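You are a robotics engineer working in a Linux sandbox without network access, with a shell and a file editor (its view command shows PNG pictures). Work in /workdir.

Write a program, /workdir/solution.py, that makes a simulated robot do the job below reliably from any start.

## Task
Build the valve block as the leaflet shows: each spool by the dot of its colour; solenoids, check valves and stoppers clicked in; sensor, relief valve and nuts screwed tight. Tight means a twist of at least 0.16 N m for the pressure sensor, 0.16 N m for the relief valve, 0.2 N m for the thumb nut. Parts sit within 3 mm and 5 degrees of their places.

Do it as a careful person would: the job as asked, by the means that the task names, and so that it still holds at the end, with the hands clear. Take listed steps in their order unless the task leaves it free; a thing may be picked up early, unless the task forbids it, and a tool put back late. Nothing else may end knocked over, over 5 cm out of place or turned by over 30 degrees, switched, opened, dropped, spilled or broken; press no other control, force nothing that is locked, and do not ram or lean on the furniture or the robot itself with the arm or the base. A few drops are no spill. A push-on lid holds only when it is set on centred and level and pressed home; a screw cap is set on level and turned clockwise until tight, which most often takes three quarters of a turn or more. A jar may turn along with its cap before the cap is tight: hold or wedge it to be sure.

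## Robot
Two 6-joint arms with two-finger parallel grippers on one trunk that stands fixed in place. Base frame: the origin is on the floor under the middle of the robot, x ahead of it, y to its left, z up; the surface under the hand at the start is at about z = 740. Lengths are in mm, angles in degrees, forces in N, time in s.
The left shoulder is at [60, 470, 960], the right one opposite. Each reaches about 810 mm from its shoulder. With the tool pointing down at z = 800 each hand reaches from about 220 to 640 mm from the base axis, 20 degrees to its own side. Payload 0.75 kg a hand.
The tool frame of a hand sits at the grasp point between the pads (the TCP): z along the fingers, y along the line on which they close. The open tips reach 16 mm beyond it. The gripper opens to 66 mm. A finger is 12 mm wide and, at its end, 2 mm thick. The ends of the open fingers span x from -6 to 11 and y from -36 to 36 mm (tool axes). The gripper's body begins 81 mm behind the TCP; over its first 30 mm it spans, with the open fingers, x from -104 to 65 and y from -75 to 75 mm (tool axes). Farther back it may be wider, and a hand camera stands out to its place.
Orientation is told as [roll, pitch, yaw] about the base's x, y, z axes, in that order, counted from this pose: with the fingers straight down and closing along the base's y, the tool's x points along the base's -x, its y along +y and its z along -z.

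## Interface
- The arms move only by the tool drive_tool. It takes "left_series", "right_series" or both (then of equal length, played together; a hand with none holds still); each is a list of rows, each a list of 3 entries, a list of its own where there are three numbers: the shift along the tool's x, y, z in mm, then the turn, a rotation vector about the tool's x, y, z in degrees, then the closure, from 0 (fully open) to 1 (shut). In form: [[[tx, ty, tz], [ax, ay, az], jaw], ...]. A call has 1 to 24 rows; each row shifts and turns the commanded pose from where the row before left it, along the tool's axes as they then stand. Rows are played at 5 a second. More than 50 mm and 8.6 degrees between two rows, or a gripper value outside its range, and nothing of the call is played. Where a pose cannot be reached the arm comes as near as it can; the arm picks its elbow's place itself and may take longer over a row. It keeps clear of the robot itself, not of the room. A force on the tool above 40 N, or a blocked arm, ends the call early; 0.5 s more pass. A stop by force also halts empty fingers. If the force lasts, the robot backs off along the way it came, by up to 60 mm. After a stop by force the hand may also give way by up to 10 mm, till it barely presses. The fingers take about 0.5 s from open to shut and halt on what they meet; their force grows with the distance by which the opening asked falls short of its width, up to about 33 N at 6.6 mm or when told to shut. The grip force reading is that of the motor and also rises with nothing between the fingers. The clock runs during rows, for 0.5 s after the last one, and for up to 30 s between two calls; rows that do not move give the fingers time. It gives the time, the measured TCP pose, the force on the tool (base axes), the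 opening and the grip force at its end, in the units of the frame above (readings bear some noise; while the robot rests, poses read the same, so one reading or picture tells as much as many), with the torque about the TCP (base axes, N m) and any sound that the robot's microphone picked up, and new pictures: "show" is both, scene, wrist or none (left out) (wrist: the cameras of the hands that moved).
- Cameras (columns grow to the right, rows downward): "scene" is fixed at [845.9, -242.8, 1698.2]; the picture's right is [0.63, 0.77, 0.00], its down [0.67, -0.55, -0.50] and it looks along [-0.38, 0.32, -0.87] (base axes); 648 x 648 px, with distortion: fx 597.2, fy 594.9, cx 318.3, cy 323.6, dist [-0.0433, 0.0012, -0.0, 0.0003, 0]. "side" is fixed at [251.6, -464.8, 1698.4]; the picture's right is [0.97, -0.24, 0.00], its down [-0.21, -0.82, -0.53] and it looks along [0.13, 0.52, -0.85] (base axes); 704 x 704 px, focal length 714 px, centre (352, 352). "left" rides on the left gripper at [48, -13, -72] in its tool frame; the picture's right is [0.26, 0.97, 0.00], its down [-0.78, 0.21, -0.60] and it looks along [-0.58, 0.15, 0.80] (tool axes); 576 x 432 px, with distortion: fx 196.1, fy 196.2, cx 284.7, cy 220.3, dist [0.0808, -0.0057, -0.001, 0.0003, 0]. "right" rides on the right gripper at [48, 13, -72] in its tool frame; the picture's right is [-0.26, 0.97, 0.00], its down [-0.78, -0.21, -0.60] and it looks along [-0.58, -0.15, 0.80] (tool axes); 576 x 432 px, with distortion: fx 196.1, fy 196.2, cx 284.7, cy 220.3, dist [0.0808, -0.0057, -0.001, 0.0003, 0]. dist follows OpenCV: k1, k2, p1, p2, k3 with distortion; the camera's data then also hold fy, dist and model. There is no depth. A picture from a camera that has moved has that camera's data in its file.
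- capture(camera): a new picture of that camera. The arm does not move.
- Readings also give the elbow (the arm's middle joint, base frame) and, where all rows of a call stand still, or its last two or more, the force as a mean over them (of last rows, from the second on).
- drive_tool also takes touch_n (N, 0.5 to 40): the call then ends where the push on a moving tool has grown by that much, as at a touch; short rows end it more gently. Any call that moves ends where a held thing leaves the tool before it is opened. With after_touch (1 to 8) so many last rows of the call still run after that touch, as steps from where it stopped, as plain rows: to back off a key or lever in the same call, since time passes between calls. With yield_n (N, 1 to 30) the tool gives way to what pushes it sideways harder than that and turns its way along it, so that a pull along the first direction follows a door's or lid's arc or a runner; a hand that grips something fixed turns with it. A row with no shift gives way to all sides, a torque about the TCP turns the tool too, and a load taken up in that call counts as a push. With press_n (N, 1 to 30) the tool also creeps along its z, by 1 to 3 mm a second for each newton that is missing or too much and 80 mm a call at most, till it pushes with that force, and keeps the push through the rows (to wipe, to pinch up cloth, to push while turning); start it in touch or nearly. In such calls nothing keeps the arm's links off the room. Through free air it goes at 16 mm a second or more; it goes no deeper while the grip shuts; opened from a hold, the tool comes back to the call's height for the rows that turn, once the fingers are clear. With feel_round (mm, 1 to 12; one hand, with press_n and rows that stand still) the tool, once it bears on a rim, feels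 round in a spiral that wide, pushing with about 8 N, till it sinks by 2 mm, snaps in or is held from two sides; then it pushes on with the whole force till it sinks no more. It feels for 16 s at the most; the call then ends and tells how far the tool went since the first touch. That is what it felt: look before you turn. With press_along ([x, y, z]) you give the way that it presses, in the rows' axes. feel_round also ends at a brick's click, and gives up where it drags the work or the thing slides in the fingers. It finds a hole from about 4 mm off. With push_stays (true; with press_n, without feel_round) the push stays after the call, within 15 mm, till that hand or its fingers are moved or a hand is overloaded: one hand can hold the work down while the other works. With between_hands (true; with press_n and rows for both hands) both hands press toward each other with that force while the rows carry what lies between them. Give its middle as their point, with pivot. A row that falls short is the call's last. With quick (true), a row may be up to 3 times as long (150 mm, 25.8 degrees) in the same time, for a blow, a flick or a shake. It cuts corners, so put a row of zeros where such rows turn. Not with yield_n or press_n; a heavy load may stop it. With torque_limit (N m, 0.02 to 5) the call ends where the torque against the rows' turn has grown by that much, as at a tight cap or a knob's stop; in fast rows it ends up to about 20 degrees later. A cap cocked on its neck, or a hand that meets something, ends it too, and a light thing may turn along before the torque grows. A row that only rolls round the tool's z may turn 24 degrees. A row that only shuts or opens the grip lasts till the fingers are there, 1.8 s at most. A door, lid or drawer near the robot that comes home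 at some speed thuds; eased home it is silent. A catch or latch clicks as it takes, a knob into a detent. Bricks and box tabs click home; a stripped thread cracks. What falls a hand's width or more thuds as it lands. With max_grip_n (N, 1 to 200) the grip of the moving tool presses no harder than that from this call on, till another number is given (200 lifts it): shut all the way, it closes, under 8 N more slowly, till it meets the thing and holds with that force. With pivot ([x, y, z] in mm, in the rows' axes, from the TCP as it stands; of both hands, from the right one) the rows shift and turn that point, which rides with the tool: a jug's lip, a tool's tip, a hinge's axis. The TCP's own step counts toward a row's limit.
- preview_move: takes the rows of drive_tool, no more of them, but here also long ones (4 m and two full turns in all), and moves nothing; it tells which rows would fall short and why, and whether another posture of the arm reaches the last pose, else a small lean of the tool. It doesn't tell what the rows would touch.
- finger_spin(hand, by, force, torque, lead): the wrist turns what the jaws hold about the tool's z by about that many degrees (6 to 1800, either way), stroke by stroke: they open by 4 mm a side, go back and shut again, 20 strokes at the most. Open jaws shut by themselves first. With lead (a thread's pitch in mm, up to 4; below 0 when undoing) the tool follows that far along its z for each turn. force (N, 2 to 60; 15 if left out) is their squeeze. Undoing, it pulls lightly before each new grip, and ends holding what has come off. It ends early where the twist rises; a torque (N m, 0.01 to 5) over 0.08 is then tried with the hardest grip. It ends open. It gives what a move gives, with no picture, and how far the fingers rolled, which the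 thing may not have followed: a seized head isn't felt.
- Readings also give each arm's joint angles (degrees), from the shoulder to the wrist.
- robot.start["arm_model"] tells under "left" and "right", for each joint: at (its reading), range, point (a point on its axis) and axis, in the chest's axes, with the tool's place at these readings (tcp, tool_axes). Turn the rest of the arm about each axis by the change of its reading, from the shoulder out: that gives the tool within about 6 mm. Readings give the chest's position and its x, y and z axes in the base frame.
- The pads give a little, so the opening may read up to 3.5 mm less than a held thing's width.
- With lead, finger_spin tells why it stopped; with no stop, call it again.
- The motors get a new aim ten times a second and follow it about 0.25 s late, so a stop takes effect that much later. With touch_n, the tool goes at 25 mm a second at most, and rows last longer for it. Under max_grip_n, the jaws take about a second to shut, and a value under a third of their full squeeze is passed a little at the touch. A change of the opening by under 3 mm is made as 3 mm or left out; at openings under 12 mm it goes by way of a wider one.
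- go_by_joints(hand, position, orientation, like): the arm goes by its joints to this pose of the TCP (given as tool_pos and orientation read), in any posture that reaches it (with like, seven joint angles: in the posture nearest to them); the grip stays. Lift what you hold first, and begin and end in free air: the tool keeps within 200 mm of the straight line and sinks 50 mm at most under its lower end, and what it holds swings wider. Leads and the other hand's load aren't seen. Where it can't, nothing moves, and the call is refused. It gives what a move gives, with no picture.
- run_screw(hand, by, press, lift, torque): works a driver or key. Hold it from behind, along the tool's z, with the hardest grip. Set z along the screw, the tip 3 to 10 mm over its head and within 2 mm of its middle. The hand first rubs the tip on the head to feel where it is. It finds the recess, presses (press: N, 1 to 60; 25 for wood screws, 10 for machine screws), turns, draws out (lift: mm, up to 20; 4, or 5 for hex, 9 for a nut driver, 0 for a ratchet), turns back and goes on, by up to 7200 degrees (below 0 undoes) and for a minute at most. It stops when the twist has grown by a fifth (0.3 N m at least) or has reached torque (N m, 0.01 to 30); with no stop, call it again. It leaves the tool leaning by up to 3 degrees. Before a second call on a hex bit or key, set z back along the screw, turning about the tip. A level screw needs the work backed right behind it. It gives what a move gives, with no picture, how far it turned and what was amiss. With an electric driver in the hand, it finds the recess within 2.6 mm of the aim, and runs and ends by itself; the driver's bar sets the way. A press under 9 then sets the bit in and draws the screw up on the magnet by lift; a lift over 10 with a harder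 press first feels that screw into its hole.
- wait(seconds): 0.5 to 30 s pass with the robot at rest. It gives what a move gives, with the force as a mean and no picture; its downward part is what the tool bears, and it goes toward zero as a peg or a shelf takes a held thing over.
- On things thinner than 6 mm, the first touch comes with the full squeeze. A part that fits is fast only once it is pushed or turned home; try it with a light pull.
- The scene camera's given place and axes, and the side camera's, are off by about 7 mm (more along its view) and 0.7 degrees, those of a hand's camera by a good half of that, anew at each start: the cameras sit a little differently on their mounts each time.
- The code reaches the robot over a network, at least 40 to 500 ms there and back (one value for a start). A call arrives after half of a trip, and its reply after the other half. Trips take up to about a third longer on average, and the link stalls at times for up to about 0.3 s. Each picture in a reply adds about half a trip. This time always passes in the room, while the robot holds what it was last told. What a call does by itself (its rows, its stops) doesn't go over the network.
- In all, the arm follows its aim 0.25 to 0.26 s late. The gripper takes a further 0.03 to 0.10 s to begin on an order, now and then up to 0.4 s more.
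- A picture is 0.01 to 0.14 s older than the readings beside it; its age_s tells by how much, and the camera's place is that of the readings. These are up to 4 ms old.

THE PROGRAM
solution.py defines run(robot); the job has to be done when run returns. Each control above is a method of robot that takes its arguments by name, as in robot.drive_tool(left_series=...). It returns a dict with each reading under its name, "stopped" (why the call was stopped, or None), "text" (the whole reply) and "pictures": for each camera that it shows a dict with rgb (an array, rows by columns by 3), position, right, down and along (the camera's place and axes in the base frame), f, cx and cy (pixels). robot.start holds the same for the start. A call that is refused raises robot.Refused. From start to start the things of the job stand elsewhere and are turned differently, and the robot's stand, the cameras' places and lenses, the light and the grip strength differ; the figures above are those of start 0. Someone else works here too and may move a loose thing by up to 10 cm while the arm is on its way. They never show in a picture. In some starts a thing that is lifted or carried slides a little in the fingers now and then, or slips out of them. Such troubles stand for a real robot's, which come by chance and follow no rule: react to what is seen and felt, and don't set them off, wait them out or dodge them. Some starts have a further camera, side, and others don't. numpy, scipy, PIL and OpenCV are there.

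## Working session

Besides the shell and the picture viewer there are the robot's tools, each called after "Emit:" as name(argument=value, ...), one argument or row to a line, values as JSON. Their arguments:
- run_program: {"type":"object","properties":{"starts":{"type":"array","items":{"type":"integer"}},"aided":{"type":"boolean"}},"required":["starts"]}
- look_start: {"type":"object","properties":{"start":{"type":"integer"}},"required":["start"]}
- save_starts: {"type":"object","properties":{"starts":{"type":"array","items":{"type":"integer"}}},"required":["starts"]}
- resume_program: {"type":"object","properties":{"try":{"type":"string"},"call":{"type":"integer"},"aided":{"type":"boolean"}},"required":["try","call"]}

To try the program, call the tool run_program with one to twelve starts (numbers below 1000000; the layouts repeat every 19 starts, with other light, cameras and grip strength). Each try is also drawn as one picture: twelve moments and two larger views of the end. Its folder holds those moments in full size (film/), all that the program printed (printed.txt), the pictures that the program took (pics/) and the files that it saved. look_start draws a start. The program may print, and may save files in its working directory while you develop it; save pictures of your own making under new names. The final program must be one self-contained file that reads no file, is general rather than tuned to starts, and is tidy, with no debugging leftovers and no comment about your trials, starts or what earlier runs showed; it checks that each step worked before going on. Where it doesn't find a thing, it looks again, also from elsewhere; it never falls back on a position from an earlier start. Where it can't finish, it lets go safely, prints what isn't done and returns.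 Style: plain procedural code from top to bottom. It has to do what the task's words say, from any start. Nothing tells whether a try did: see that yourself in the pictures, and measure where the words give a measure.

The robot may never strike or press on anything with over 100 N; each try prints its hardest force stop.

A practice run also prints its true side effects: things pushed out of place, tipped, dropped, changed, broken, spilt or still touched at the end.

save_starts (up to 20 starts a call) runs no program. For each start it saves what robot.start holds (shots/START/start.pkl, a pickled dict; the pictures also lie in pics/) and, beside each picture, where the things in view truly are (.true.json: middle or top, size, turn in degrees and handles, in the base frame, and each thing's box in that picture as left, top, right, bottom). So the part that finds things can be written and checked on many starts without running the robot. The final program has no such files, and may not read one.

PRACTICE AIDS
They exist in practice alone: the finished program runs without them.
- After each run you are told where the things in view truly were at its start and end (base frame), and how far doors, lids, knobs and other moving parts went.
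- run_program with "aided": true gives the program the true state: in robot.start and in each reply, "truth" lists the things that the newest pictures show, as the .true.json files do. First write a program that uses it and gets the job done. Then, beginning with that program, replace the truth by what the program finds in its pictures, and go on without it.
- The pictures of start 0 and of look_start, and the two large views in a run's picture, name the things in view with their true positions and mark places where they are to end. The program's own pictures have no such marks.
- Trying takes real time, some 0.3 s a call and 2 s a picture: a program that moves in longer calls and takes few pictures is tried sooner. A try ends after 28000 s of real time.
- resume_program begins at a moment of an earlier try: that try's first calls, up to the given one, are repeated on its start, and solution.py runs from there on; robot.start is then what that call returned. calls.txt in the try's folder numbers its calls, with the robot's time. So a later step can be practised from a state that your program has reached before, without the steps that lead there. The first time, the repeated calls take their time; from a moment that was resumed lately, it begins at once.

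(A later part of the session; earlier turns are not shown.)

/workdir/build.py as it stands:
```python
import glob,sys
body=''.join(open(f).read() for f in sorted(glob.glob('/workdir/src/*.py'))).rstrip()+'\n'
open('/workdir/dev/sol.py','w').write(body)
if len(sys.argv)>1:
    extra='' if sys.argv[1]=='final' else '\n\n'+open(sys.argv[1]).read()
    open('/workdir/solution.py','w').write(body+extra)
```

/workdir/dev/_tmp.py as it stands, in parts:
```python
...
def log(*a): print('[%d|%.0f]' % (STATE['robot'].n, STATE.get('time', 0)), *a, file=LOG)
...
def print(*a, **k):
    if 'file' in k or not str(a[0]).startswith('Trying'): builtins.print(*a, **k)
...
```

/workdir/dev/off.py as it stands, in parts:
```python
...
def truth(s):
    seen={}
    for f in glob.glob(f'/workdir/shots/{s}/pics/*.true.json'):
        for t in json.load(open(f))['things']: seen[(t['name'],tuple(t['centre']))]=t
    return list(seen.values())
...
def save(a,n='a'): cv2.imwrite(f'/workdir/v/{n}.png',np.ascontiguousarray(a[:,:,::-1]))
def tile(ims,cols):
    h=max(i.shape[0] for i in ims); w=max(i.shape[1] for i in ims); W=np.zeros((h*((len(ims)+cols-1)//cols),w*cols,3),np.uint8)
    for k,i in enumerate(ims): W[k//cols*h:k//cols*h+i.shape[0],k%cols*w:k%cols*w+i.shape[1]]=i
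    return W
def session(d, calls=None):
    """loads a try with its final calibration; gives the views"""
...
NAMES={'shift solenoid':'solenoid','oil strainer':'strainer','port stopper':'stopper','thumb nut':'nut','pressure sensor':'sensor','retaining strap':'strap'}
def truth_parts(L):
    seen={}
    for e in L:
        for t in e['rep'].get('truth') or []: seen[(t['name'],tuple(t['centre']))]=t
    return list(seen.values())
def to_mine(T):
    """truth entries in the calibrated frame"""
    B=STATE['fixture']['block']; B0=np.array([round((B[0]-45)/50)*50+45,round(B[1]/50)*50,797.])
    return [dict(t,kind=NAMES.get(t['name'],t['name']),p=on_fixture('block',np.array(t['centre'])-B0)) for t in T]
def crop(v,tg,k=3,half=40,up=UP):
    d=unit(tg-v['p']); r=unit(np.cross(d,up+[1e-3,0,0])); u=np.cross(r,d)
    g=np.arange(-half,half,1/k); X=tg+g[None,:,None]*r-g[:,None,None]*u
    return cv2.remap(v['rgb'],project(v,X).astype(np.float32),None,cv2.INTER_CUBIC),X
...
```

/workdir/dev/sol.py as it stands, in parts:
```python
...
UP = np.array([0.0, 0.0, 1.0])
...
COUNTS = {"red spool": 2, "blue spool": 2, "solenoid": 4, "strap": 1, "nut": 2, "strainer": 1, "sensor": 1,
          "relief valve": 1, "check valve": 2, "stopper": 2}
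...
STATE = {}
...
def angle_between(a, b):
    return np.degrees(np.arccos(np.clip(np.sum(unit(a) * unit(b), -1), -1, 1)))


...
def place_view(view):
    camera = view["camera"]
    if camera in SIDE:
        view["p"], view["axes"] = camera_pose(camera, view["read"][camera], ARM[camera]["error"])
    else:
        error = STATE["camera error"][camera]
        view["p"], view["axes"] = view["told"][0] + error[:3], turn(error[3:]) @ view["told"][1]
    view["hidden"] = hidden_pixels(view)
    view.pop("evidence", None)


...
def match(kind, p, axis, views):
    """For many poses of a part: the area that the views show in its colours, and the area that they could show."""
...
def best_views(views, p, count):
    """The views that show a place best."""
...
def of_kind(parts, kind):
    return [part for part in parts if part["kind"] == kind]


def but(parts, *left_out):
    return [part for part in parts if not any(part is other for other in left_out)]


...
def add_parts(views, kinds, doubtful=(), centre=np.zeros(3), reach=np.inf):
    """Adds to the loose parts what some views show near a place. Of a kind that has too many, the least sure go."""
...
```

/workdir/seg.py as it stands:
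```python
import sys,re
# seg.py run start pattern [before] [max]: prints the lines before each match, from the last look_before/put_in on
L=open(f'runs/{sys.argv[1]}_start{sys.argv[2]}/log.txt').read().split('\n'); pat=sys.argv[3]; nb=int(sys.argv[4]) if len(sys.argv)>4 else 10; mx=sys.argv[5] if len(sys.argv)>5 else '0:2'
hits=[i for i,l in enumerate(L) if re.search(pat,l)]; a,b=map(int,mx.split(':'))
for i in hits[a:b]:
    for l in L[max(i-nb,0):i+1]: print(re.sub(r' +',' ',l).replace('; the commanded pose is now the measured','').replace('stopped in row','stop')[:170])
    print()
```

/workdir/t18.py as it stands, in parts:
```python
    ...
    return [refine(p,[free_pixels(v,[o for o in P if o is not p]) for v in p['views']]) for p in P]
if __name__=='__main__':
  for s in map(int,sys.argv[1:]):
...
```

```bash
cd /workdir && cat dev/trace.py; cat dev/off.py; cat tr.py; ls runs/022_start14; ls runs/022_start14/my | head -5
```

```text
# dev only: logs the handling steps
import os, resource
NAMES = {'shift solenoid': 'solenoid', 'oil strainer': 'strainer', 'port stopper': 'stopper', 'thumb nut': 'nut', 'pressure sensor': 'sensor', 'retaining strap': 'strap'}
def tru(r):
    B = STATE['fixture'].get('block')
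    if B is None or not r.get('truth'): return
    B0 = np.array([round((B[0] - 45) / 50) * 50 + 45, round(B[1] / 50) * 50, 797.])
    STATE['truth'] = [(NAMES.get(t['name'], t['name']), on_fixture('block', np.array(t['centre']) - B0), t['tilt'], t['yaw']) for t in r['truth']]
    return True
def vs_truth(kind, p):
    c = [t for t in STATE.get('truth', []) if t[0] == kind and np.linalg.norm(t[1] - p) < 40]
    if not c: return 'nt'
    t = min(c, key=lambda t: np.linalg.norm(t[1] - p)); return 'e %s t%d y%d' % (f1(t[1] - p), t[2], t[3])
def f1(a): return ','.join('%.1f' % x for x in a)
def f0(a): return ','.join('%.0f' % x for x in a)
DEPTH = [0]
def short(a):
    if isinstance(a, dict):
        if 'hand' in a and 'grasp' in a:
            g = grasp(a['part']['kind'], a['grasp']); return '<%s %s %s b%.0f%s%s cost %.0f/%.0f -> %s %s>' % (a['hand'], g['kind'], f0(a['part']['p']), np.degrees(np.arctan2(g['axis'][0], -g['axis'][2])), 'E' if g['axis'][1] else '' if g['usual'] else '*', a['slip'] if a['slip'].any() else '', 0, a['cost'], 'push' if 'shift' in a else 'seat' if a['to seat'] else 'table', f0(a['shift'] if 'shift' in a else a['end']['p']))
        if 'kind' in a: return '<%s %s t%.0f y%.0f%s%s>' % (a['kind'], f0(a['p']), angle_between(a['axis'], UP), np.degrees(np.arctan2(a['axis'][1], a['axis'][0])), ' sh%.2f' % a['share'] if 'share' in a else '', ' sn%.2f' % a['seen'] if 'seen' in a else '')
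        if 'cost' in a: return 'NO MOVE'
        return ''
    if isinstance(a, np.ndarray): return f1(a) if a.size < 7 else ''
    if isinstance(a, (float, np.floating)): return '%.1f' % a
    if isinstance(a, (list, tuple)): return '[%s]' % ' '.join(map(short, a)) if len(a) < 3 and a and short(a[0]) else '[%d]' % len(a)
    return str(a)
def slim(parts): return [{n: p[n] for n in ('kind', 'p', 'axis', 'share', 'sure', 'done') if n in p} for p in parts]
def traced(name):
    f = globals()[name]
    def g(*a, **k):
        log(' ' * DEPTH[0] + name, *[s for s in map(short, a) if s]); DEPTH[0] += 1; STATE['robot'].note = dict(STATE['robot'].note, **{name: 1}); t = time.process_time()
        try: r = f(*a, **k)
        except Trouble as e:
            if not getattr(e, 'logged', 0): log(' ' * DEPTH[0] + 'TROUBLE', e); e.logged = 1
            raise
        finally: DEPTH[0] -= 1; CPU[name] = CPU.get(name, 0) + time.process_time() - t
        if short(r) and r is not None: log(' ' * DEPTH[0] + ' =', name, short(r), vs_truth(r['kind'], r['p']) if isinstance(r, dict) and 'kind' in r else '')
        if name in ('survey', 'search'):
            for p in STATE['loose']: log('   loose', short(p))
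        if name == 'survey': pickle.dump((ARM, {k: v for k, v in STATE.items() if k != 'robot' and not isinstance(k, tuple) and k not in ('colour table', 'looks')}), open('cal.pkl', 'wb')); log('rss', resource.getrusage(0).ru_maxrss // 1024, STATE['dots'], STATE['fixture'], STATE['leaflet'])
        return r
    globals()[name] = g
CPU = {}
_call = call
def call(control, **k):
    hand = k.get('hand') or ('left' if 'left_series' in k else 'right' if 'right_series' in k else None)
    if hand and k.get('show', 'none') != 'none': STATE['robot'].note = dict(STATE['robot'].note, held=ARM[hand]['held'] and {n: v for n, v in ARM[hand]['held'].items() if n != 'origin'}, loose=slim(STATE['loose']), fitted=slim(STATE['fitted']))
    r = _call(control, **k); fresh = tru(r)
    if hand:
        a = ARM[hand]; P, A = pose_now(hand); p, x = tool_pose(hand, a['aim']); B = STATE['fixture'].get('block', np.zeros(4)); h = a['held']
        log(' ' * DEPTH[0] + '.', hand[0], len(k.get(hand + '_series', [])), f1(P - B[:3]), 'm', f1(P - p), 'F', f0(a['force']), 'T%.2f' % a['torque'][2], 'w%.1f' % a['width'], str(r['stopped'])[:90] if r['stopped'] else '', 'SHORT' if 'short by' in r['text'] else '', r.get('heard') or '', 'PIC' if r.get('pictures') else '',
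            vs_truth(h['kind'], P + A @ h['p']) if fresh and h else vs_truth(STATE['fitted'][-1]['kind'], STATE['fitted'][-1]['p']) if fresh and STATE['fitted'] and np.linalg.norm(STATE['fitted'][-1]['p'] - P) < 90 else '')
    return r
_rated = rated
def rated(part, views):
    r = _rated(part, views)
    if 'seat' in part: log(' ' * DEPTH[0] + 'SEATED', short(r))
    return r
_measure = measure
def measure(part, views, others):
    r = _measure(part, views, others)
    if 'dots' in STATE and STATE['robot'].n > STATE.setdefault('n survey', STATE['robot'].n): log(' ' * DEPTH[0] + 'measure', short(r), len(views), vs_truth(r['kind'], r['p']))
    return r
for _n in [n for n in 'survey fetch_early take_back do_step best_move look_before take_up put_down put_in feel_for_hole lead_in screw_tight turning_grasp search inspect review make_room push_aside check_hold press_home final_check'.split() if n in globals()]: traced(_n)
_finish = finish
def finish(*a):
    _finish(*a); log('END rss', resource.getrusage(0).ru_maxrss // 1024, {k: round(v) for k, v in CPU.items()})
real_run = run_src
import builtins
def print(*a, **k):
    if 'file' in k or not str(a[0]).startswith('Trying'): builtins.print(*a, **k)
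_screw = screw_tight
def screw_tight(part):
    try: _screw(part)
    finally: log('  TURNED', part['kind'], part['turned'], part['done'])
import os; os.environ['OPENBLAS_NUM_THREADS']='1'
import sys,pickle,time,json,glob; sys.path.insert(0,'/workdir/dev')
from sol import *; import sol
from rec import load, rgb
np.set_printoptions(precision=2,suppress=True,linewidth=170)
class Fake:
    def __init__(s,st): s.start=st
def shot(s):
    d=pickle.load(open(f'/workdir/shots/{s}/start.pkl','rb')); begin(Fake(d)); return d
def truth(s):
    seen={}
    for f in glob.glob(f'/workdir/shots/{s}/pics/*.true.json'):
        for t in json.load(open(f))['things']: seen[(t['name'],tuple(t['centre']))]=t
    return list(seen.values())
def pic(p): return dict(p,rgb=rgb(p))
def save(a,n='a'): cv2.imwrite(f'/workdir/v/{n}.png',np.ascontiguousarray(a[:,:,::-1]))
def tile(ims,cols):
    h=max(i.shape[0] for i in ims); w=max(i.shape[1] for i in ims); W=np.zeros((h*((len(ims)+cols-1)//cols),w*cols,3),np.uint8)
    for k,i in enumerate(ims): W[k//cols*h:k//cols*h+i.shape[0],k%cols*w:k%cols*w+i.shape[1]]=i
    return W
def session(d, calls=None):
    """loads a try with its final calibration; gives the views"""
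    L=load(d); A,S=pickle.load(open(d+'/cal.pkl','rb')); STATE.clear(); ARM.update(A); STATE.update(S)
    for k in [k for k in STATE if isinstance(k,tuple)]: del STATE[k]
    for a in ARM.values(): a['calibrated']=True
    V=[]
    for e in L:
        take_readings(e['rep'])
        if calls is not None and e['n'] not in calls: continue
        for c,p in e['rep']['pictures'].items():
            v=make_view(pic(p),c); v['n']=e['n']; v['note']=e['note']; v['truth']=e['rep'].get('truth'); V.append(v)
    return V,L
NAMES={'shift solenoid':'solenoid','oil strainer':'strainer','port stopper':'stopper','thumb nut':'nut','pressure sensor':'sensor','retaining strap':'strap'}
def truth_parts(L):
    seen={}
    for e in L:
        for t in e['rep'].get('truth') or []: seen[(t['name'],tuple(t['centre']))]=t
    return list(seen.values())
def to_mine(T):
    """truth entries in the calibrated frame"""
    B=STATE['fixture']['block']; B0=np.array([round((B[0]-45)/50)*50+45,round(B[1]/50)*50,797.])
    return [dict(t,kind=NAMES.get(t['name'],t['name']),p=on_fixture('block',np.array(t['centre'])-B0)) for t in T]
def crop(v,tg,k=3,half=40,up=UP):
    d=unit(tg-v['p']); r=unit(np.cross(d,up+[1e-3,0,0])); u=np.cross(r,d)
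    g=np.arange(-half,half,1/k); X=tg+g[None,:,None]*r-g[:,None,None]*u
    return cv2.remap(v['rgb'],project(v,X).astype(np.float32),None,cv2.INTER_CUBIC),X
def overlay(v,part,k=4,half=40,up=UP):
    im,X=crop(v,part['p'],k,half,up); t,c=cast(part,v['p'],unit(X-v['p'])); t=np.minimum(t,1e4)
    e=(c!=np.roll(c,1,0))|(c!=np.roll(c,1,1))|(np.abs(t-np.roll(t,1,0))>3)|(np.abs(t-np.roll(t,1,1))>3)
    o=im.copy(); o[e]=(255,255,255); return im,o
import sys,re,collections
run=sys.argv[1]
import glob
for d in sorted(glob.glob(f'runs/{run}_start*'),key=lambda d:int(d.split('start')[1])):
    L=open(d+'/log.txt').read().split('\n'); c=collections.Counter(l.split('TROUBLE ')[1][:44] for l in L if 'TROUBLE' in l)
    n=lambda k: sum(1 for l in L if re.search(r'\] +'+k,l))
    print(d.split('start')[1],'take',n('take_up'),'feel',n('feel_for'),'press',n('press_home'),'search',n('search'),'insp',n('inspect'),'push',n('push_aside'),'back',n('take_back'),[int(float(l.split()[-2])) for l in L if 'TURNED' in l],dict(c))
cal.pkl
calls.txt
film
film.png
log.pkl
log.txt
my
pics
printed.txt
solution.py
0000_left.png
0000_right.png
0000_scene.png
0000_side.png
0005_scene.png
```

```bash
cd /workdir && python3 seg.py 022 15 'slipped' 22 0:1; python3 seg.py 022 14 'arm was stopped' 14 0:4
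```

```text
[118|371] . l 2 16.9,21.4,32.2 m 1.0,0.2,1.1 F -2,5,0 T-0.01 w27.0 e 1.0,-0.2,-1.1 t3 y-171
[119|372] . l 3 17.3,21.2,29.8 m 1.3,0.0,3.7 F -7,7,14 T0.07 w27.0 e 0.6,-0.0,-0.7 t3 y-171
[120|373] . l 3 15.8,21.1,28.4 m -0.2,-0.1,2.3 F -10,10,22 T-0.04 w27.0 snap e 0.1,0.0,-0.4 t0 y-171
[120|373] = lead_in True 
[121|374] . l 1 15.6,21.2,28.7 m -0.2,0.1,0.2 F -1,4,-1 T-0.15 w27.0 e 0.3,-0.1,-0.6 t0 y-171
[122|375] . l 2 15.9,20.3,29.0 m 0.1,-0.8,0.5 F 0,-0,-1 T0.02 w35.0 e 0.0,0.9,-0.9 t0 y-171
[123|377] . l 7 15.9,20.5,73.3 m -0.2,-0.1,-0.4 F 2,-3,-1 T-0.02 w35.0 PIC e 0.0,0.0,0.0 t0 y-171
[123|377] best_move [3] [3]
[123|377] = best_move <left solenoid 546,424,754 b60 cost 0/6 -> seat 475,66,820> 
[123|377] look_before <left solenoid 546,424,754 b60 cost 0/6 -> seat 475,66,820>
[124|379] . l 0 15.9,20.5,73.4 m -0.2,-0.0,-0.3 F 0,0,1 T0.01 w35.0 e 0.0,0.0,0.0 t0 y-171
[125|383] . l 16 91.8,381.1,24.4 m 0.2,1.8,1.2 F -4,1,0 T0.04 w65.9 PIC 
[126|385] . l 9 95.7,428.9,7.0 m -0.3,1.0,-1.0 F -2,0,0 T0.03 w65.9 PIC 
[126|385] review [2] 545.9,424.0,754.2
[126|385] measure <solenoid 546,423,754 t90 y53 sh0.47 sn1.20> 2 e -0.2,0.6,-0.2 t90 y53
[126|385] = look_before True 
[126|385] take_up <left solenoid 546,423,754 b60 cost 0/6 -> seat 475,66,820>
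[127|388] . l 6 96.9,425.9,-19.0 m 1.1,-0.8,0.6 F -5,-0,1 T0.00 w46.9 
[128|389] . l 5 97.7,426.0,-35.0 m 1.8,-0.8,1.7 F -4,0,1 T0.02 w46.9 
[129|390] . l 1 98.6,426.1,-36.5 m 3.0,-0.6,2.0 F 0,-0,0 T0.00 w46.9 
[130|391] . l 3 98.8,426.2,-36.7 m 3.2,-0.6,1.8 F 1,1,4 T0.01 w27.0 
[131|393] . l 6 97.9,427.0,6.4 m -0.5,0.6,-1.9 F -0,-0,-1 T-0.03 w13.9 nt
[131|393] TROUBLE the solenoid slipped in the fingers

[85|343] . l 3 23.6,20.3,11.4 m -1.7,0.7,-28.5 F 1,1,3 T0.00 w10.3 stop 3 (left hand): it sank and bears again, or is held from two sides; the comm e -0.2,0.5,2.9 t0 y171
[86|344] . l 0 23.0,20.5,11.4 m -2.3,0.9,-28.4 F -1,2,-1 T0.01 w10.3 e 0.5,0.2,2.9 t0 y171
[86|344] = feel_for_hole 465.1,120.4,848.2 
[86|344] = lead_in True 
[87|345] . l 1 23.1,20.5,11.8 m 0.1,-0.1,0.4 F -1,2,-1 T0.00 w10.3 e 0.4,0.3,2.5 t0 y171
[88|351] . l 2 23.3,20.5,12.1 m 0.3,-0.0,0.7 F -0,1,-2 T0.00 w13.0 e 0.2,0.2,2.2 t0 y171
[89|353] . l 7 23.4,20.6,12.3 m -0.1,-0.0,-44.8 F 3,-1,-2 T-0.09 w13.7 stop 6 (left hand): the force on the tool passed its limit at 43 N (the readings PIC e 0.0,0.0,0.0 
[90|354] . l 0 23.4,20.6,12.3 m -0.1,-0.0,-44.8 F -0,0,-4 T-0.05 w13.7 e 0.0,0.0,0.0 t0 y171
[90|354] SEATED <blue spool 464,122,784 t0 y0 sh0.41 sn0.13>
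[90|354] search blue spool
[91|356] . l 15 23.2,20.6,12.5 m 131.5,-159.1,-95.5 F 2,-1,-4 T-0.02 w13.8 stop 4 (left hand): the arm was blocked (hand on something outside); the command PIC e 0.0,0.0,
[92|357] . l 0 23.6,20.5,12.5 m 131.9,-159.3,-95.5 F 2,-0,3 T-0.05 w13.8 e 0.0,0.0,0.0 t0 y171
[93|359] . l 6 23.4,20.4,12.8 m -0.2,-0.1,-29.7 F 2,0,-2 T-0.11 w13.8 stop 6 (left hand): the force on the tool passed its limit at 48 N (the readings e 0.0,0.0,0.0 t0 y1
[94|360] . l 0 23.4,20.4,12.8 m -0.2,-0.1,-29.7 F 0,-1,-2 T-0.06 w13.8 e 0.0,0.0,0.0 t0 y171
[94|360] TROUBLE the arm was stopped on its way: stop 4 (left hand): the arm was blocked (hand on something outside) one

[89|353] . l 7 23.4,20.6,12.3 m -0.1,-0.0,-44.8 F 3,-1,-2 T-0.09 w13.7 stop 6 (left hand): the force on the tool passed its limit at 43 N (the readings PIC e 0.0,0.0,0.0 
[90|354] . l 0 23.4,20.6,12.3 m -0.1,-0.0,-44.8 F -0,0,-4 T-0.05 w13.7 e 0.0,0.0,0.0 t0 y171
[90|354] SEATED <blue spool 464,122,784 t0 y0 sh0.41 sn0.13>
[90|354] search blue spool
[91|356] . l 15 23.2,20.6,12.5 m 131.5,-159.1,-95.5 F 2,-1,-4 T-0.02 w13.8 stop 4 (left hand): the arm was blocked (hand on something outside); the command PIC e 0.0,0.0,
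[92|357] . l 0 23.6,20.5,12.5 m 131.9,-159.3,-95.5 F 2,-0,3 T-0.05 w13.8 e 0.0,0.0,0.0 t0 y171
[93|359] . l 6 23.4,20.4,12.8 m -0.2,-0.1,-29.7 F 2,0,-2 T-0.11 w13.8 stop 6 (left hand): the force on the tool passed its limit at 48 N (the readings e 0.0,0.0,0.0 t0 y1
[94|360] . l 0 23.4,20.4,12.8 m -0.2,-0.1,-29.7 F 0,-1,-2 T-0.06 w13.8 e 0.0,0.0,0.0 t0 y171
[94|360] TROUBLE the arm was stopped on its way: stop 4 (left hand): the arm was blocked (hand on something outside) one
[94|360] search blue spool
[95|362] . l 15 23.4,20.5,12.6 m 67.8,-200.2,-95.4 F 1,-1,-6 T-0.02 w13.8 stop 4 (left hand): the arm was blocked (hand on something outside); the command PIC e 0.0,0.0,0
[96|363] . l 0 23.4,20.5,12.5 m 67.8,-200.2,-95.4 F -1,-1,-3 T-0.04 w13.8 e 0.0,0.0,0.0 t0 y171
[97|366] . l 6 23.4,20.2,12.5 m -0.0,-0.3,-30.0 F 3,-1,-4 T-0.12 w13.9 stop 6 (left hand): the force on the tool passed its limit at 46 N (the readings e 0.0,0.0,0.0 t0 y
[98|366] . l 0 23.4,20.3,12.5 m -0.0,-0.2,-30.0 F 1,-0,-2 T-0.05 w13.9 e 0.0,0.0,0.0 t0 y171
[98|366] TROUBLE the arm was stopped on its way: stop 4 (left hand): the arm was blocked (hand on something outside) one

[93|359] . l 6 23.4,20.4,12.8 m -0.2,-0.1,-29.7 F 2,0,-2 T-0.11 w13.8 stop 6 (left hand): the force on the tool passed its limit at 48 N (the readings e 0.0,0.0,0.0 t0 y1
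[94|360] . l 0 23.4,20.4,12.8 m -0.2,-0.1,-29.7 F 0,-1,-2 T-0.06 w13.8 e 0.0,0.0,0.0 t0 y171
[94|360] TROUBLE the arm was stopped on its way: stop 4 (left hand): the arm was blocked (hand on something outside) one
[94|360] search blue spool
[95|362] . l 15 23.4,20.5,12.6 m 67.8,-200.2,-95.4 F 1,-1,-6 T-0.02 w13.8 stop 4 (left hand): the arm was blocked (hand on something outside); the command PIC e 0.0,0.0,0
[96|363] . l 0 23.4,20.5,12.5 m 67.8,-200.2,-95.4 F -1,-1,-3 T-0.04 w13.8 e 0.0,0.0,0.0 t0 y171
[97|366] . l 6 23.4,20.2,12.5 m -0.0,-0.3,-30.0 F 3,-1,-4 T-0.12 w13.9 stop 6 (left hand): the force on the tool passed its limit at 46 N (the readings e 0.0,0.0,0.0 t0 y
[98|366] . l 0 23.4,20.3,12.5 m -0.0,-0.2,-30.0 F 1,-0,-2 T-0.05 w13.9 e 0.0,0.0,0.0 t0 y171
[98|366] TROUBLE the arm was stopped on its way: stop 4 (left hand): the arm was blocked (hand on something outside) one
[98|366] search blue spool
[99|368] . l 13 23.1,20.4,12.8 m 132.5,-45.5,-95.1 F 3,-3,-6 T0.00 w13.9 stop 4 (left hand): the arm was blocked (hand on something outside); the command PIC e 0.0,0.0,0.
[100|369] . l 0 23.0,20.5,12.3 m 132.4,-45.4,-95.7 F 0,0,-2 T-0.02 w13.9 e 0.0,0.0,0.0 t0 y171
[101|371] . l 6 23.2,20.4,12.6 m 0.1,-0.2,-29.7 F 2,-1,-2 T-0.04 w13.9 stop 6 (left hand): the force on the tool passed its limit at 50 N (the readings e 0.0,0.0,0.0 t0 y
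[102|372] . l 0 23.2,20.4,12.6 m 0.1,-0.2,-29.7 F 1,-1,-5 T-0.05 w13.9 e 0.0,0.0,0.0 t0 y171
[102|372] TROUBLE the arm was stopped on its way: stop 4 (left hand): the arm was blocked (hand on something outside) one

[97|366] . l 6 23.4,20.2,12.5 m -0.0,-0.3,-30.0 F 3,-1,-4 T-0.12 w13.9 stop 6 (left hand): the force on the tool passed its limit at 46 N (the readings e 0.0,0.0,0.0 t0 y
[98|366] . l 0 23.4,20.3,12.5 m -0.0,-0.2,-30.0 F 1,-0,-2 T-0.05 w13.9 e 0.0,0.0,0.0 t0 y171
[98|366] TROUBLE the arm was stopped on its way: stop 4 (left hand): the arm was blocked (hand on something outside) one
[98|366] search blue spool
[99|368] . l 13 23.1,20.4,12.8 m 132.5,-45.5,-95.1 F 3,-3,-6 T0.00 w13.9 stop 4 (left hand): the arm was blocked (hand on something outside); the command PIC e 0.0,0.0,0.
[100|369] . l 0 23.0,20.5,12.3 m 132.4,-45.4,-95.7 F 0,0,-2 T-0.02 w13.9 e 0.0,0.0,0.0 t0 y171
[101|371] . l 6 23.2,20.4,12.6 m 0.1,-0.2,-29.7 F 2,-1,-2 T-0.04 w13.9 stop 6 (left hand): the force on the tool passed its limit at 50 N (the readings e 0.0,0.0,0.0 t0 y
[102|372] . l 0 23.2,20.4,12.6 m 0.1,-0.2,-29.7 F 1,-1,-5 T-0.05 w13.9 e 0.0,0.0,0.0 t0 y171
[102|372] TROUBLE the arm was stopped on its way: stop 4 (left hand): the arm was blocked (hand on something outside) one
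[102|372] search blue spool
[103|374] . l 14 23.1,20.5,12.6 m 58.2,-189.5,-95.3 F 4,-3,-8 T0.00 w13.9 stop 4 (left hand): the arm was blocked (hand on something outside); the command PIC e 0.0,0.0,0
[104|376] . l 0 23.2,20.4,12.8 m 58.4,-189.6,-95.1 F -0,-1,-2 T-0.01 w13.9 e 0.0,0.0,0.0 t0 y171
[105|378] . l 6 23.5,20.8,12.6 m 0.3,0.3,-30.2 F 3,-2,-3 T-0.10 w14.0 stop 6 (left hand): the force on the tool passed its limit at 47 N (the readings e 0.0,0.0,0.0 t0 y1
[106|379] . l 0 23.5,20.7,12.6 m 0.3,0.3,-30.2 F 0,-0,-4 T-0.06 w14.0 e 0.0,0.0,0.0 t0 y171
[106|379] TROUBLE the arm was stopped on its way: stop 4 (left hand): the arm was blocked (hand on something outside) one
```

```bash
cd /workdir && grep -n -A8 'solenoid slipped' runs/022_start15/log.txt | cut -c1-150 | head -14; tail -5 runs/022_start15/printed.txt | cut -c1-300; echo; grep -n -E 'TROUBLE|search|do_step|loose <nut|measure <nut' runs/022_start8/log.txt | cut -c1-120 | head -40
```

```text
218:[131|393]   TROUBLE the solenoid slipped in the fingers
219-[131|393]  put_down left <solenoid 284,-161,772 t0 y0> 0.0,1.0,0.0
220-[131|393]   TROUBLE the way leads out of reach
221-[131|393]  put_down left <solenoid 284,-161,772 t0 y0> 0.0,1.0,0.0
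222-[131|393]   TROUBLE the way leads out of reach
223-[131|393]  put_down left <solenoid 284,-161,772 t0 y0> 0.0,1.0,0.0
224-[131|393]   TROUBLE the way leads out of reach
225-[131|393]  put_down left <solenoid 284,-161,772 t0 y0> 0.0,1.0,0.0
226-[131|393]   TROUBLE the way leads out of reach

40:[30|170]    loose <nut 479,-199,770 t0 y0 sh0.62>
49:[30|170] do_step [<red spool 469,165,784 t0 y0> <red spool 469,77,784 t0 y0>] [18]
110:[65|272]  = do_step True 
111:[65|272] do_step [<blue spool 469,121,784 t0 y0> <blue spool 469,33,784 t0 y0>] [18]
171:[102|350]  = do_step True 
172:[102|350] do_step [4] [18]
250:[149|472]   TROUBLE the fingers did not get down beside the solenoid
277:[160|497]   TROUBLE the fingers did not get down beside the solenoid
302:[171|532]   TROUBLE the fingers did not get down beside the solenoid
381:[217|642]   TROUBLE the fingers did not get down beside the solenoid
433:[249|709]  = do_step True 
434:[249|709] do_step [<strap 469,99,841 t90 y90>] [18]
475:[270|753]  = do_step True 
476:[270|753] do_step [<nut 469,195,857 t0 y0> <nut 469,3,857 t0 y0>] [18]
485:[274|766]    measure <nut 479,-199,769 t0 y0 sh0.64 sn1.07> 2 e -0.6,0.3,-0.4 t0 y129
562:[338|906]  search nut
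585:[353|944]  search nut
609:[369|989]  search nut
633:[385|1039]  search nut
657:[401|1080]  search nut
665:[401|1080]  search nut
673:[401|1080]  search nut
681:[401|1080]  search nut
689:[401|1080]  search nut
697:[401|1080]  search nut
705:[401|1080]  search nut
713:[401|1080]  search nut
721:[401|1080]  search nut
729:[401|1080]  search nut
737:[401|1080]  search nut
745:[401|1080]  search nut
753:[401|1080]  search nut
761:[401|1080]  search nut
769:[401|1080]  search nut
777:[401|1080]  search nut
785:[401|1080]  = do_step False 
787:[402|1084] END rss 233 {'survey': 30, 'fetch_early': 1, 'best_move': 16, 'review': 4, 'look_before': 15, 'take_up': 
```

```bash
cd /workdir && grep -n -E 'inspect|measure <sensor|best_move|make_room|TROUBLE' runs/022_start11/log.txt | cut -c1-130 | tail -14; grep -n -E 'loose <sensor|measure <sensor' runs/022_start11/log.txt | cut -c1-130 | head -12
```

```text
715:[391|1078]   inspect <sensor 893,73,755 t98 y75 sh0.54>
717:[391|1078]  best_move [<sensor 893,73,755 t98 y75 sh0.54>] [<sensor 417,186,815 t0 y0>]
718:[391|1078]   = best_move NO MOVE 
719:[391|1078]  make_room <sensor 893,73,755 t98 y75 sh0.54> [18]
720:[391|1078]   inspect <sensor 893,73,755 t98 y75 sh0.54>
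722:[391|1078]  best_move [<sensor 893,73,755 t98 y75 sh0.54>] [<sensor 417,186,815 t0 y0>]
723:[391|1078]   = best_move NO MOVE 
724:[391|1078]  make_room <sensor 893,73,755 t98 y75 sh0.54> [18]
725:[391|1078]   inspect <sensor 893,73,755 t98 y75 sh0.54>
727:[391|1078]  best_move [<sensor 893,73,755 t98 y75 sh0.54>] [<sensor 417,186,815 t0 y0>]
728:[391|1078]   = best_move NO MOVE 
729:[391|1078]  make_room <sensor 893,73,755 t98 y75 sh0.54> [18]
730:[391|1078]   inspect <sensor 893,73,755 t98 y75 sh0.54>
734:[392|1103] END rss 233 {'survey': 29, 'review': 3, 'inspect': 11, 'make_room': 11, 'fetch_early': 7, 'best_move': 17, 'look_be
44:[30|179]    loose <sensor 893,73,755 t98 y75 sh0.54>
148:[68|307]    loose <sensor 893,73,755 t98 y75 sh0.54>
594:[358|991]    measure <sensor 373,814,759 t90 y-176 sh0.38 sn0.79> 2 nt
598:[359|996]   measure <sensor 356,803,752 t90 y-179 sh0.32 sn0.82> 1 nt
620:[374|1042]    loose <sensor 893,73,755 t98 y75 sh0.54>
```

```bash
cd /workdir && cat > t50.py <<'E'
import sys; sys.path.insert(0,'dev')
from off import *
ims=[]
for s,P in ((11,[522,-36,757]),(8,[546,-38,753])):
    V,L=session(f'runs/022_start{s}')
    T=to_mine([t for t in truth_parts(L) if np.linalg.norm(np.array(t['centre'])-P)<8])
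    print(T[0], STATE['leaflet'], STATE['bench'], STATE['fixture'])
    p=T[0]['p']; B=best_views(V,p,30)
    print([(v['n'],v['camera'],int(np.linalg.norm(v['p']-p))) for v in B])
    for v in B[:5]:
        ims.append(crop(v,p,2.4,45)[0])
    ims+= [ims[-1]*0]*(5-len(B[:5]))
save(tile(ims,5))
E
python3 t50.py
```

```text
Traceback (most recent call last):
  File "/workdir/t50.py", line 7, in <module>
    print(T[0], STATE['leaflet'], STATE['bench'], STATE['fixture'])
          ~^^^
IndexError: list index out of range
```

View /workdir/v/a.png

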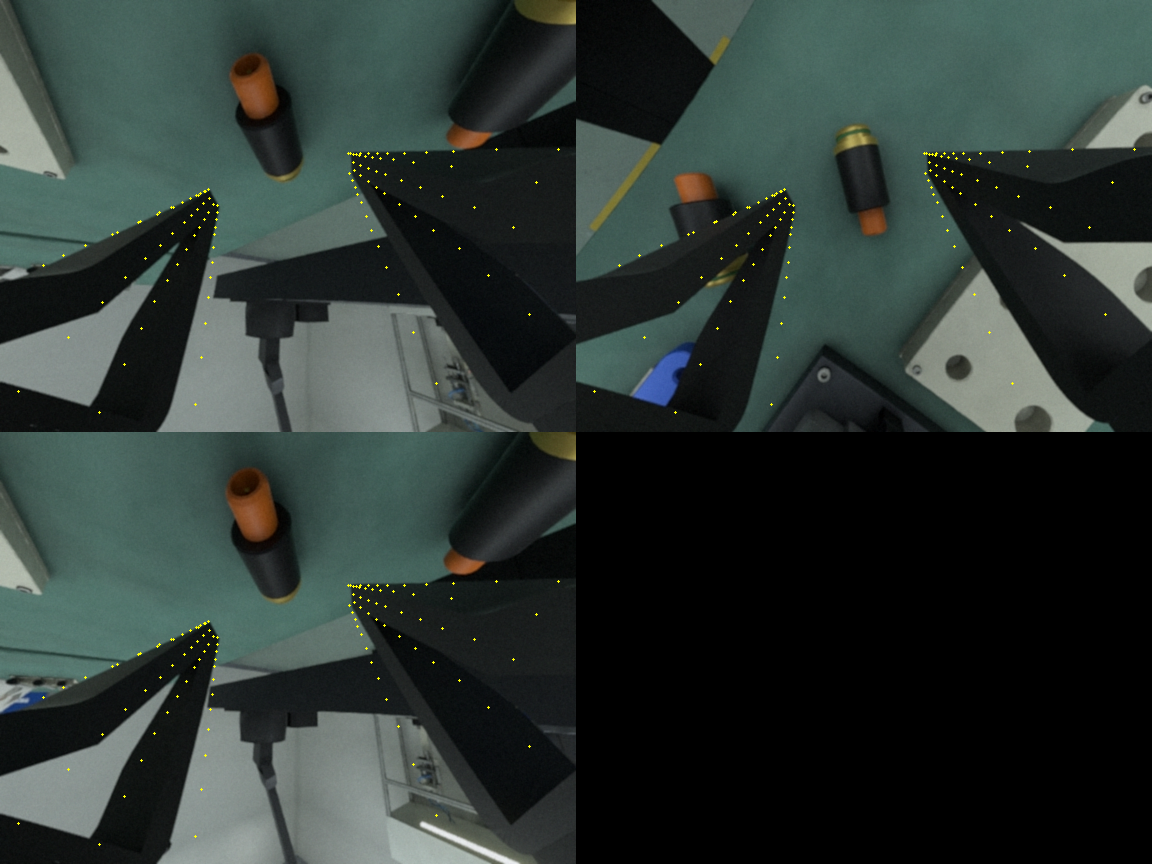

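```bash
cd /workdir && cat > t50.py <<'E'
import sys; sys.path.insert(0,'dev')
from off import *
ims=[]
for s,P in ((11,[522,-36,757]),(8,[546,-38,753])):
    V,L=session(f'runs/022_start{s}')
    p=to_mine([dict(name='x',centre=P)])[0]['p']
    print(p, STATE['leaflet'], STATE['bench'], STATE['fixture'])
    B=best_views(V,p,30)
    print([(v['n'],v['camera'],int(np.linalg.norm(v['p']-p))) for v in B])
    for v in B[:5]:
        ims.append(crop(v,p,2.4,45)[0])
    ims+= [ims[-1]*0]*(5-len(B[:5]))
save(tile(ims,5))
E
python3 t50.py
```

```text
[519.98 -41.3  756.5 ] [680.71  83.16   3.21] (array([ 214.43, -608.49]), array([922.43, 891.51])) {'block': array([444.43,  95.51, 796.5 ,  -0.61]), 'short tray': array([492.43, 369.8 , 756.82,  -0.54]), 'long tray': array([ 486.12, -184.01,  756.95,   -0.68])}
[(202, 'left', 216), (195, 'left', 219), (309, 'right', 222), (204, 'left', 228), (252, 'right', 237), (66, 'right', 238), (372, 'right', 241), (67, 'right', 242), (259, 'right', 243), (374, 'right', 268), (211, 'left', 276), (221, 'left', 278), (243, 'left', 281), (236, 'left', 287), (9, 'left', 299), (16, 'right', 303), (366, 'left', 309), (370, 'right', 312), (185, 'left', 314), (176, 'left', 316), (17, 'right', 320), (377, 'left', 321), (19, 'right', 324), (23, 'right', 332), (0, 'side', 1787), (52, 'left', 365), (7, 'left', 370), (63, 'right', 372), (312, 'right', 387), (12, 'left', 387)]
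[547.75 -38.95 752.91] [666.72  21.29  15.54] (array([ 222.84, -598.89]), array([924.84, 895.11])) {'block': array([446.84,  99.11, 796.91,  -0.04]), 'short tray': array([492.32, 374.45, 756.86,  -0.06]), 'long tray': array([ 491.93, -180.18,  756.04,   -0.07])}
[(111, 'left', 215), (120, 'left', 216), (249, 'left', 250), (340, 'left', 252), (239, 'left', 252), (279, 'right', 255), (364, 'left', 259), (359, 'right', 259), (338, 'left', 261), (386, 'right', 261), (356, 'right', 262), (286, 'right', 266), (376, 'left', 274), (389, 'right', 281), (0, 'side', 1030), (6, 'side', 1030), (351, 'right', 305), (387, 'right', 305), (7, 'left', 324), (0, 'scene', 968), (5, 'scene', 968), (201, 'left', 330), (208, 'left', 331), (16, 'right', 334), (380, 'right', 340), (350, 'right', 340), (358, 'right', 341), (388, 'right', 342), (17, 'right', 347), (343, 'left', 350)]
```

View /workdir/v/a.png

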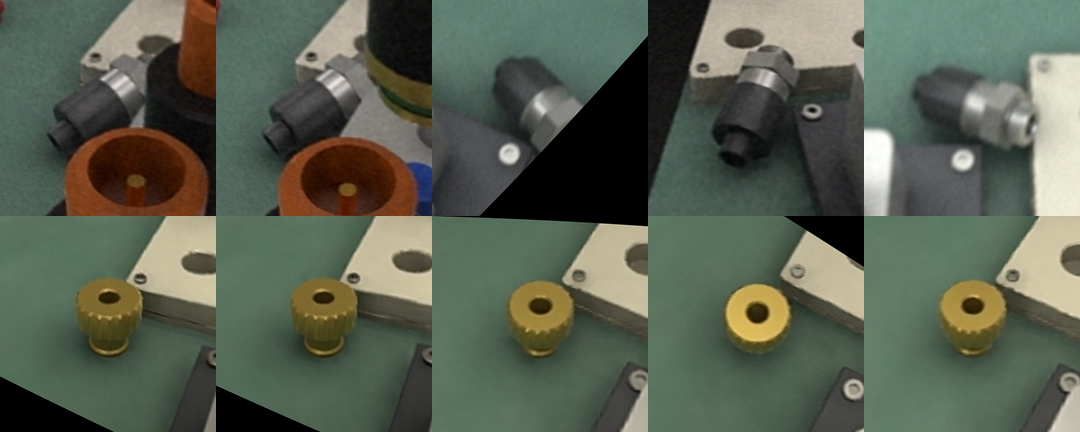

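```bash
cd /workdir && grep -E 'loose <' runs/022_start8/log.txt | cut -c1-90 | sed -n '1,30p'; sed -n '562,584p' runs/022_start8/log.txt | grep -v ' \. ' | cut -c1-120
```

```text
[30|170]    loose <strap 319,81,747 t93 y93 sh0.57>
[30|170]    loose <solenoid 345,213,754 t90 y-83 sh0.51>
[30|170]    loose <solenoid 567,85,754 t91 y31 sh0.44>
[30|170]    loose <solenoid 340,301,754 t90 y106 sh0.47>
[30|170]    loose <relief valve 523,-151,773 t0 y0 sh0.64>
[30|170]    loose <blue spool 458,529,764 t0 y0 sh0.50>
[30|170]    loose <blue spool 322,382,764 t0 y0 sh0.52>
[30|170]    loose <stopper 349,-261,751 t0 y0 sh0.53>
[30|170]    loose <red spool 393,274,765 t0 y0 sh0.56>
[30|170]    loose <red spool 293,252,764 t0 y0 sh0.56>
[30|170]    loose <nut 479,-199,770 t0 y0 sh0.62>
[30|170]    loose <check valve 549,-38,759 t23 y-154 sh0.57>
[30|170]    loose <check valve 294,-190,748 t90 y-123 sh0.57>
[30|170]    loose <sensor 290,-77,753 t90 y177 sh0.55>
[30|170]    loose <solenoid 371,521,754 t90 y89 sh0.39>
[30|170]    loose <stopper 560,-216,751 t0 y0 sh0.45>
[30|170]    loose <strainer 408,-306,763 t0 y0 sh0.46>
[353|944]    loose <relief valve 522,-152,773 t0 y0 sh0.61>
[353|944]    loose <stopper 349,-261,751 t0 y0 sh0.53>
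[353|944]    loose <check valve 549,-38,759 t23 y-154 sh0.57>
[353|944]    loose <check valve 294,-190,748 t90 y-123 sh0.57>
[353|944]    loose <sensor 290,-77,753 t90 y177 sh0.55>
[353|944]    loose <stopper 560,-216,751 t0 y0 sh0.45>
[353|944]    loose <strainer 408,-306,763 t0 y0 sh0.46>
[369|989]    loose <relief valve 522,-152,773 t0 y0 sh0.61>
[369|989]    loose <stopper 349,-261,751 t0 y0 sh0.53>
[369|989]    loose <check valve 549,-38,759 t23 y-154 sh0.57>
[369|989]    loose <check valve 294,-190,748 t90 y-123 sh0.57>
[369|989]    loose <sensor 290,-77,753 t90 y177 sh0.55>
[369|989]    loose <stopper 560,-216,751 t0 y0 sh0.45>
[338|906]  search nut
[353|944]    loose <relief valve 522,-152,773 t0 y0 sh0.61>
[353|944]    loose <stopper 349,-261,751 t0 y0 sh0.53>
[353|944]    loose <check valve 549,-38,759 t23 y-154 sh0.57>
[353|944]    loose <check valve 294,-190,748 t90 y-123 sh0.57>
[353|944]    loose <sensor 290,-77,753 t90 y177 sh0.55>
[353|944]    loose <stopper 560,-216,751 t0 y0 sh0.45>
[353|944]    loose <strainer 408,-306,763 t0 y0 sh0.46>
```

```bash
cd /workdir && ls runs | tr '\n' ' ' | cut -c1-1500; echo; ls shots | tr '\n' ' '; cat > t51.py <<'E'
import sys; sys.path.insert(0,'dev')
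from off import *
import collections
for s in range(19):
    T=truth(s); c=collections.Counter(NAMES.get(t['name'],t['name']) for t in T)
    miss={k:n-c.get(k,0) for k,n in COUNTS.items() if n!=c.get(k,0)}
    P=np.array([t['centre'] for t in T if NAMES.get(t['name'],t['name']) in COUNTS])
    print(s,miss,P.min(0),P.max(0), np.max(np.minimum(np.hypot(P[:,0]-60,P[:,1]-470),np.hypot(P[:,0]-60,P[:,1]+470))).round())
E
python3 t51.py; cat dev/rec.py
```

```text
002_start0 003_start0 003_start15 003_start2 003_start8 004_start0 004_start10 005_start0 005_start10 006_start0 006_start1 006_start10 006_start11 006_start2 006_start3 006_start4 006_start5 006_start6 006_start7 006_start8 006_start9 007_start0 008_start0 009_start0 010_start0 011_start0 012_start0 013_start0 014_start0 015_start0 016_start0 017_start0 018_start0 019_start0 019_start1 019_start2 019_start3 019_start4 019_start5 020_start0 021_start0 021_start12 021_start13 021_start16 021_start2 021_start6 022_start1 022_start10 022_start11 022_start14 022_start15 022_start17 022_start3 022_start4 022_start5 022_start7 022_start8 022_start9 

0 1 10 11 12 13 14 15 16 17 18 2 3 4 5 6 7 8 9 0 {'sensor': 1, 'relief valve': 1} [ 277. -300.  748.] [675. 486. 768.] 654.0
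1 {'sensor': 1, 'relief valve': 1} [ 350. -380.  748.] [691. 512. 764.] 705.0
2 {'sensor': 1, 'relief valve': 1} [ 277. -496.  748.] [598. 329. 769.] 654.0
3 {'sensor': 1, 'relief valve': 1} [ 304. -210.  748.] [634. 631. 769.] 726.0
4 {'sensor': 1, 'relief valve': 1} [ 203. -491.  748.] [641. 271. 769.] 634.0
5 {'sensor': 1, 'relief valve': 1} [ 261. -248.  748.] [624. 469. 769.] 688.0
6 {'sensor': 1, 'relief valve': 1} [ 314. -338.  748.] [702. 556. 764.] 671.0
7 {'sensor': 1, 'relief valve': 1} [ 306. -438.  748.] [671. 393. 769.] 716.0
8 {'sensor': 1, 'relief valve': 1} [ 291. -305.  748.] [564. 529. 769.] 650.0
9 {'sensor': 1, 'relief valve': 1} [ 324. -359.  748.] [741. 440. 769.] 683.0
10 {'sensor': 1, 'relief valve': 1} [ 267. -532.  748.] [708. 256. 764.] 724.0
11 {'sensor': 1, 'relief valve': 1} [ 292. -345.  748.] [635. 588. 768.] 677.0
12 {'sensor': 1, 'relief valve': 1} [ 264. -291.  748.] [621. 477. 764.] 608.0
13 {'sensor': 1, 'relief valve': 1} [ 268. -507.  748.] [638. 259. 764.] 667.0
14 {'sensor': 1, 'relief valve': 1} [ 303. -337.  748.] [578. 515. 768.] 581.0
15 {'sensor': 1, 'relief valve': 1} [ 260. -278.  748.] [635. 423. 764.] 699.0
16 {'sensor': 1, 'relief valve': 1} [ 293. -548.  748.] [612. 283. 768.] 679.0
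17 {'sensor': 1, 'relief valve': 1} [ 269. -535.  748.] [668. 328. 769.] 706.0
18 {'sensor': 1, 'relief valve': 1} [ 263. -364.  748.] [625. 548. 768.] 702.0
"""Development recorder: keeps each call and reply (pictures as png) in the try's folder."""
import pickle, os, time, cv2, numpy as np
class Rec:
    def __init__(s,robot):
        s.r=robot; s.Refused=robot.Refused; s.start=robot.start; s.n=0; s.note={}
        os.makedirs('my',exist_ok=True); s.f=open('log.pkl','wb'); s.put('start',{},robot.start,0)
    def put(s,name,kw,rep,dt):
        d=dict(rep); pics={}
        for c,p in (rep.get('pictures') or {}).items():
            fn=f'my/{s.n:04d}_{c}.png'; cv2.imwrite(fn,np.ascontiguousarray(p['rgb'][:,:,::-1]),[cv2.IMWRITE_PNG_COMPRESSION,1])
            pics[c]={k:v for k,v in p.items() if k!='rgb'}; pics[c]['file']=fn
        d['pictures']=pics
        pickle.dump(dict(n=s.n,name=name,kw=kw,rep=d,dt=dt,note=s.note),s.f); s.f.flush(); s.note={}
    def __getattr__(s,name):
        def call(**kw):
            t=time.time(); rep=getattr(s.r,name)(**kw); s.n+=1; s.put(name,kw,rep,time.time()-t); return rep
        return call
def load(d):
    out=[]
    with open(d+'/log.pkl','rb') as f:
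        while True:
            try: out.append(pickle.load(f))
            except EOFError: break
    for e in out:
        for p in e['rep']['pictures'].values(): p['file']=d+'/'+p['file']
    return out
def rgb(p): return cv2.imread(p['file'])[:,:,::-1].copy()
```

```bash
cd /workdir && cat > t52.py <<'E'
import sys,re; sys.path.insert(0,'dev')
from off import *
def desc(p): return '%s %s t%.0f sh%.2f'%(p['kind'],','.join('%.0f'%x for x in p['p']),angle_between(p['axis'],UP),p['share'])
def one(d):
    s=int(d.split('start')[1]); n=max(int(re.match(r'\[(\d+)',l).group(1)) for l in open(d+'/log.txt') if ' rss ' in l and 'END' not in l)
    V,L=session(d,range(n+1)); V=[v for v in V]
    STATE['loose']=[]; STATE['fitted']=[]; t=time.process_time()
    add_parts(V,['strap'])
    for v in V: v.pop('evidence',None)
    (first_parts if 'first_parts' in globals() else lambda V: add_parts(V,COUNTS))(V)
    T=[x for x in to_mine(truth(s%19)) if x['kind'] in COUNTS]; out=[]; left=list(STATE['loose'])
    for x in T:
        c=[p for p in left if p['kind']==x['kind'] and np.linalg.norm(p['p']-x['p'])<12]
        if c: left=but(left,c[0])
        else: out.append('MISS %s %s t%d'%(x['kind'],','.join('%.0f'%a for a in x['p']),x['tilt']))
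    for k in ('sensor','relief valve'):
        if not of_kind(left,k): out.append('MISS '+k)
    print(d[5:],'%.0fs'%(time.process_time()-t),'; '.join(out),'|','; '.join(('' if p['kind'] in('sensor','relief valve') else 'WRONG ')+desc(p).replace('relief valve','rv').replace('sensor','se') for p in left),flush=True)
if __name__=='__main__':
    from multiprocessing import Pool
    D=[d for a in sys.argv[1:] for d in sorted(glob.glob('runs/'+a))]
    with Pool(2) as P: P.map(one,D,1)
E
python3 build.py >/dev/null; time python3 t52.py '021_*' '022_*'
```

```text
021_start12 7s  | rv 516,-152,773 t0 sh0.63; se 540,218,753 t90 sh0.65
021_start0 8s  | rv 526,-147,772 t0 sh0.68; se 629,-260,753 t90 sh0.56
021_start13 7s  | rv 454,-382,774 t0 sh0.67; se 571,-87,753 t90 sh0.57
021_start16 7s MISS check valve 293,-252,748 t90; MISS nut 487,-225,765 t0 | rv 520,-350,773 t0 sh0.62; WRONG check valve 484,-232,767 t10 sh0.57; se 606,-153,753 t90 sh0.57
021_start2 7s MISS strainer 276,-313,762 t0 | rv 521,-347,772 t0 sh0.63; WRONG strainer 828,-715,757 t66 sh0.33; se 528,-150,753 t90 sh0.61
021_start6 8s MISS strainer 588,-249,763 t0 | rv 589,-169,753 t90 sh0.52; se 311,-142,753 t90 sh0.59; WRONG strainer 825,-534,756 t67 sh0.43
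022_start1 8s MISS red spool 360,328,764 t0; MISS blue spool 381,415,764 t0; MISS red spool 377,182,764 t0; MISS blue spool 364,375,764 t0; MISS solenoid 488,507,754 t90; MISS solenoid 703,476,754 t90 | rv 575,-207,773 t0 sh0.65; se 322,-149,753 t90 sh0.56
022_start10 9s MISS strainer 354,-208,758 t60 | rv 527,-448,773 t0 sh0.64; se 538,-86,753 t90 sh0.51
022_start11 8s MISS strainer 635,141,762 t0 | rv 517,-155,775 t0 sh0.63; se 902,43,754 t95 sh0.56; WRONG strainer 216,786,749 t95 sh0.43
022_start14 8s MISS red spool 457,346,768 t0; MISS blue spool 468,515,764 t0; MISS red spool 372,292,764 t0; MISS blue spool 380,365,764 t0; MISS solenoid 357,441,754 t90; MISS solenoid 309,356,754 t90; MISS solenoid 527,174,757 t83; MISS solenoid 300,271,754 t90; MISS stopper 357,-124,751 t0; MISS nut 415,-303,753 t0 | rv 571,60,754 t94 sh0.49; se 323,-65,753 t90 sh0.65; WRONG nut 836,-633,743 t153 sh0.23; WRONG solenoid 289,-653,765 t0 sh0.27
022_start17 8s MISS strap 320,-100,758 t0 | WRONG strap 320,-83,759 t90 sh0.52; rv 579,-299,751 t84 sh0.50; se 573,-191,753 t90 sh0.54
022_start15 13s MISS blue spool 397,371,764 t0; MISS blue spool 431,292,764 t0; MISS strainer 374,-180,763 t0; MISS strap 328,1,758 t0; MISS solenoid 545,423,754 t90; MISS solenoid 298,162,754 t90; MISS check valve 616,-36,748 t90; MISS stopper 463,-150,752 t11; MISS nut 339,-222,753 t0 | WRONG strap 313,-2,756 t90 sh0.43; se 454,-422,752 t90 sh0.46; rv 600,-286,753 t90 sh0.35; WRONG nut 330,-213,748 t180 sh0.51; WRONG check valve 529,402,753 t13 sh0.56
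022_start3 10s  | rv 578,-93,775 t0 sh0.64; se 633,230,753 t90 sh0.51
022_start4 8s  | rv 579,-416,754 t85 sh0.64; se 558,-191,753 t90 sh0.55
022_start7 7s  | rv 577,-298,772 t0 sh0.62; se 662,-362,752 t90 sh0.58
022_start5 9s MISS blue spool 340,468,764 t0 | rv 572,99,753 t90 sh0.64; se 573,12,758 t79 sh0.50
022_start8 8s MISS strap 321,99,758 t0 | WRONG strap 319,81,747 t93 sh0.57; rv 522,-151,773 t0 sh0.65; se 290,-76,753 t85 sh0.61
022_start9 8s  | rv 648,-99,752 t81 sh0.61; se 650,-216,753 t90 sh0.58
real	1m24.681s
user	2m39.777s
sys	0m2.131s
```

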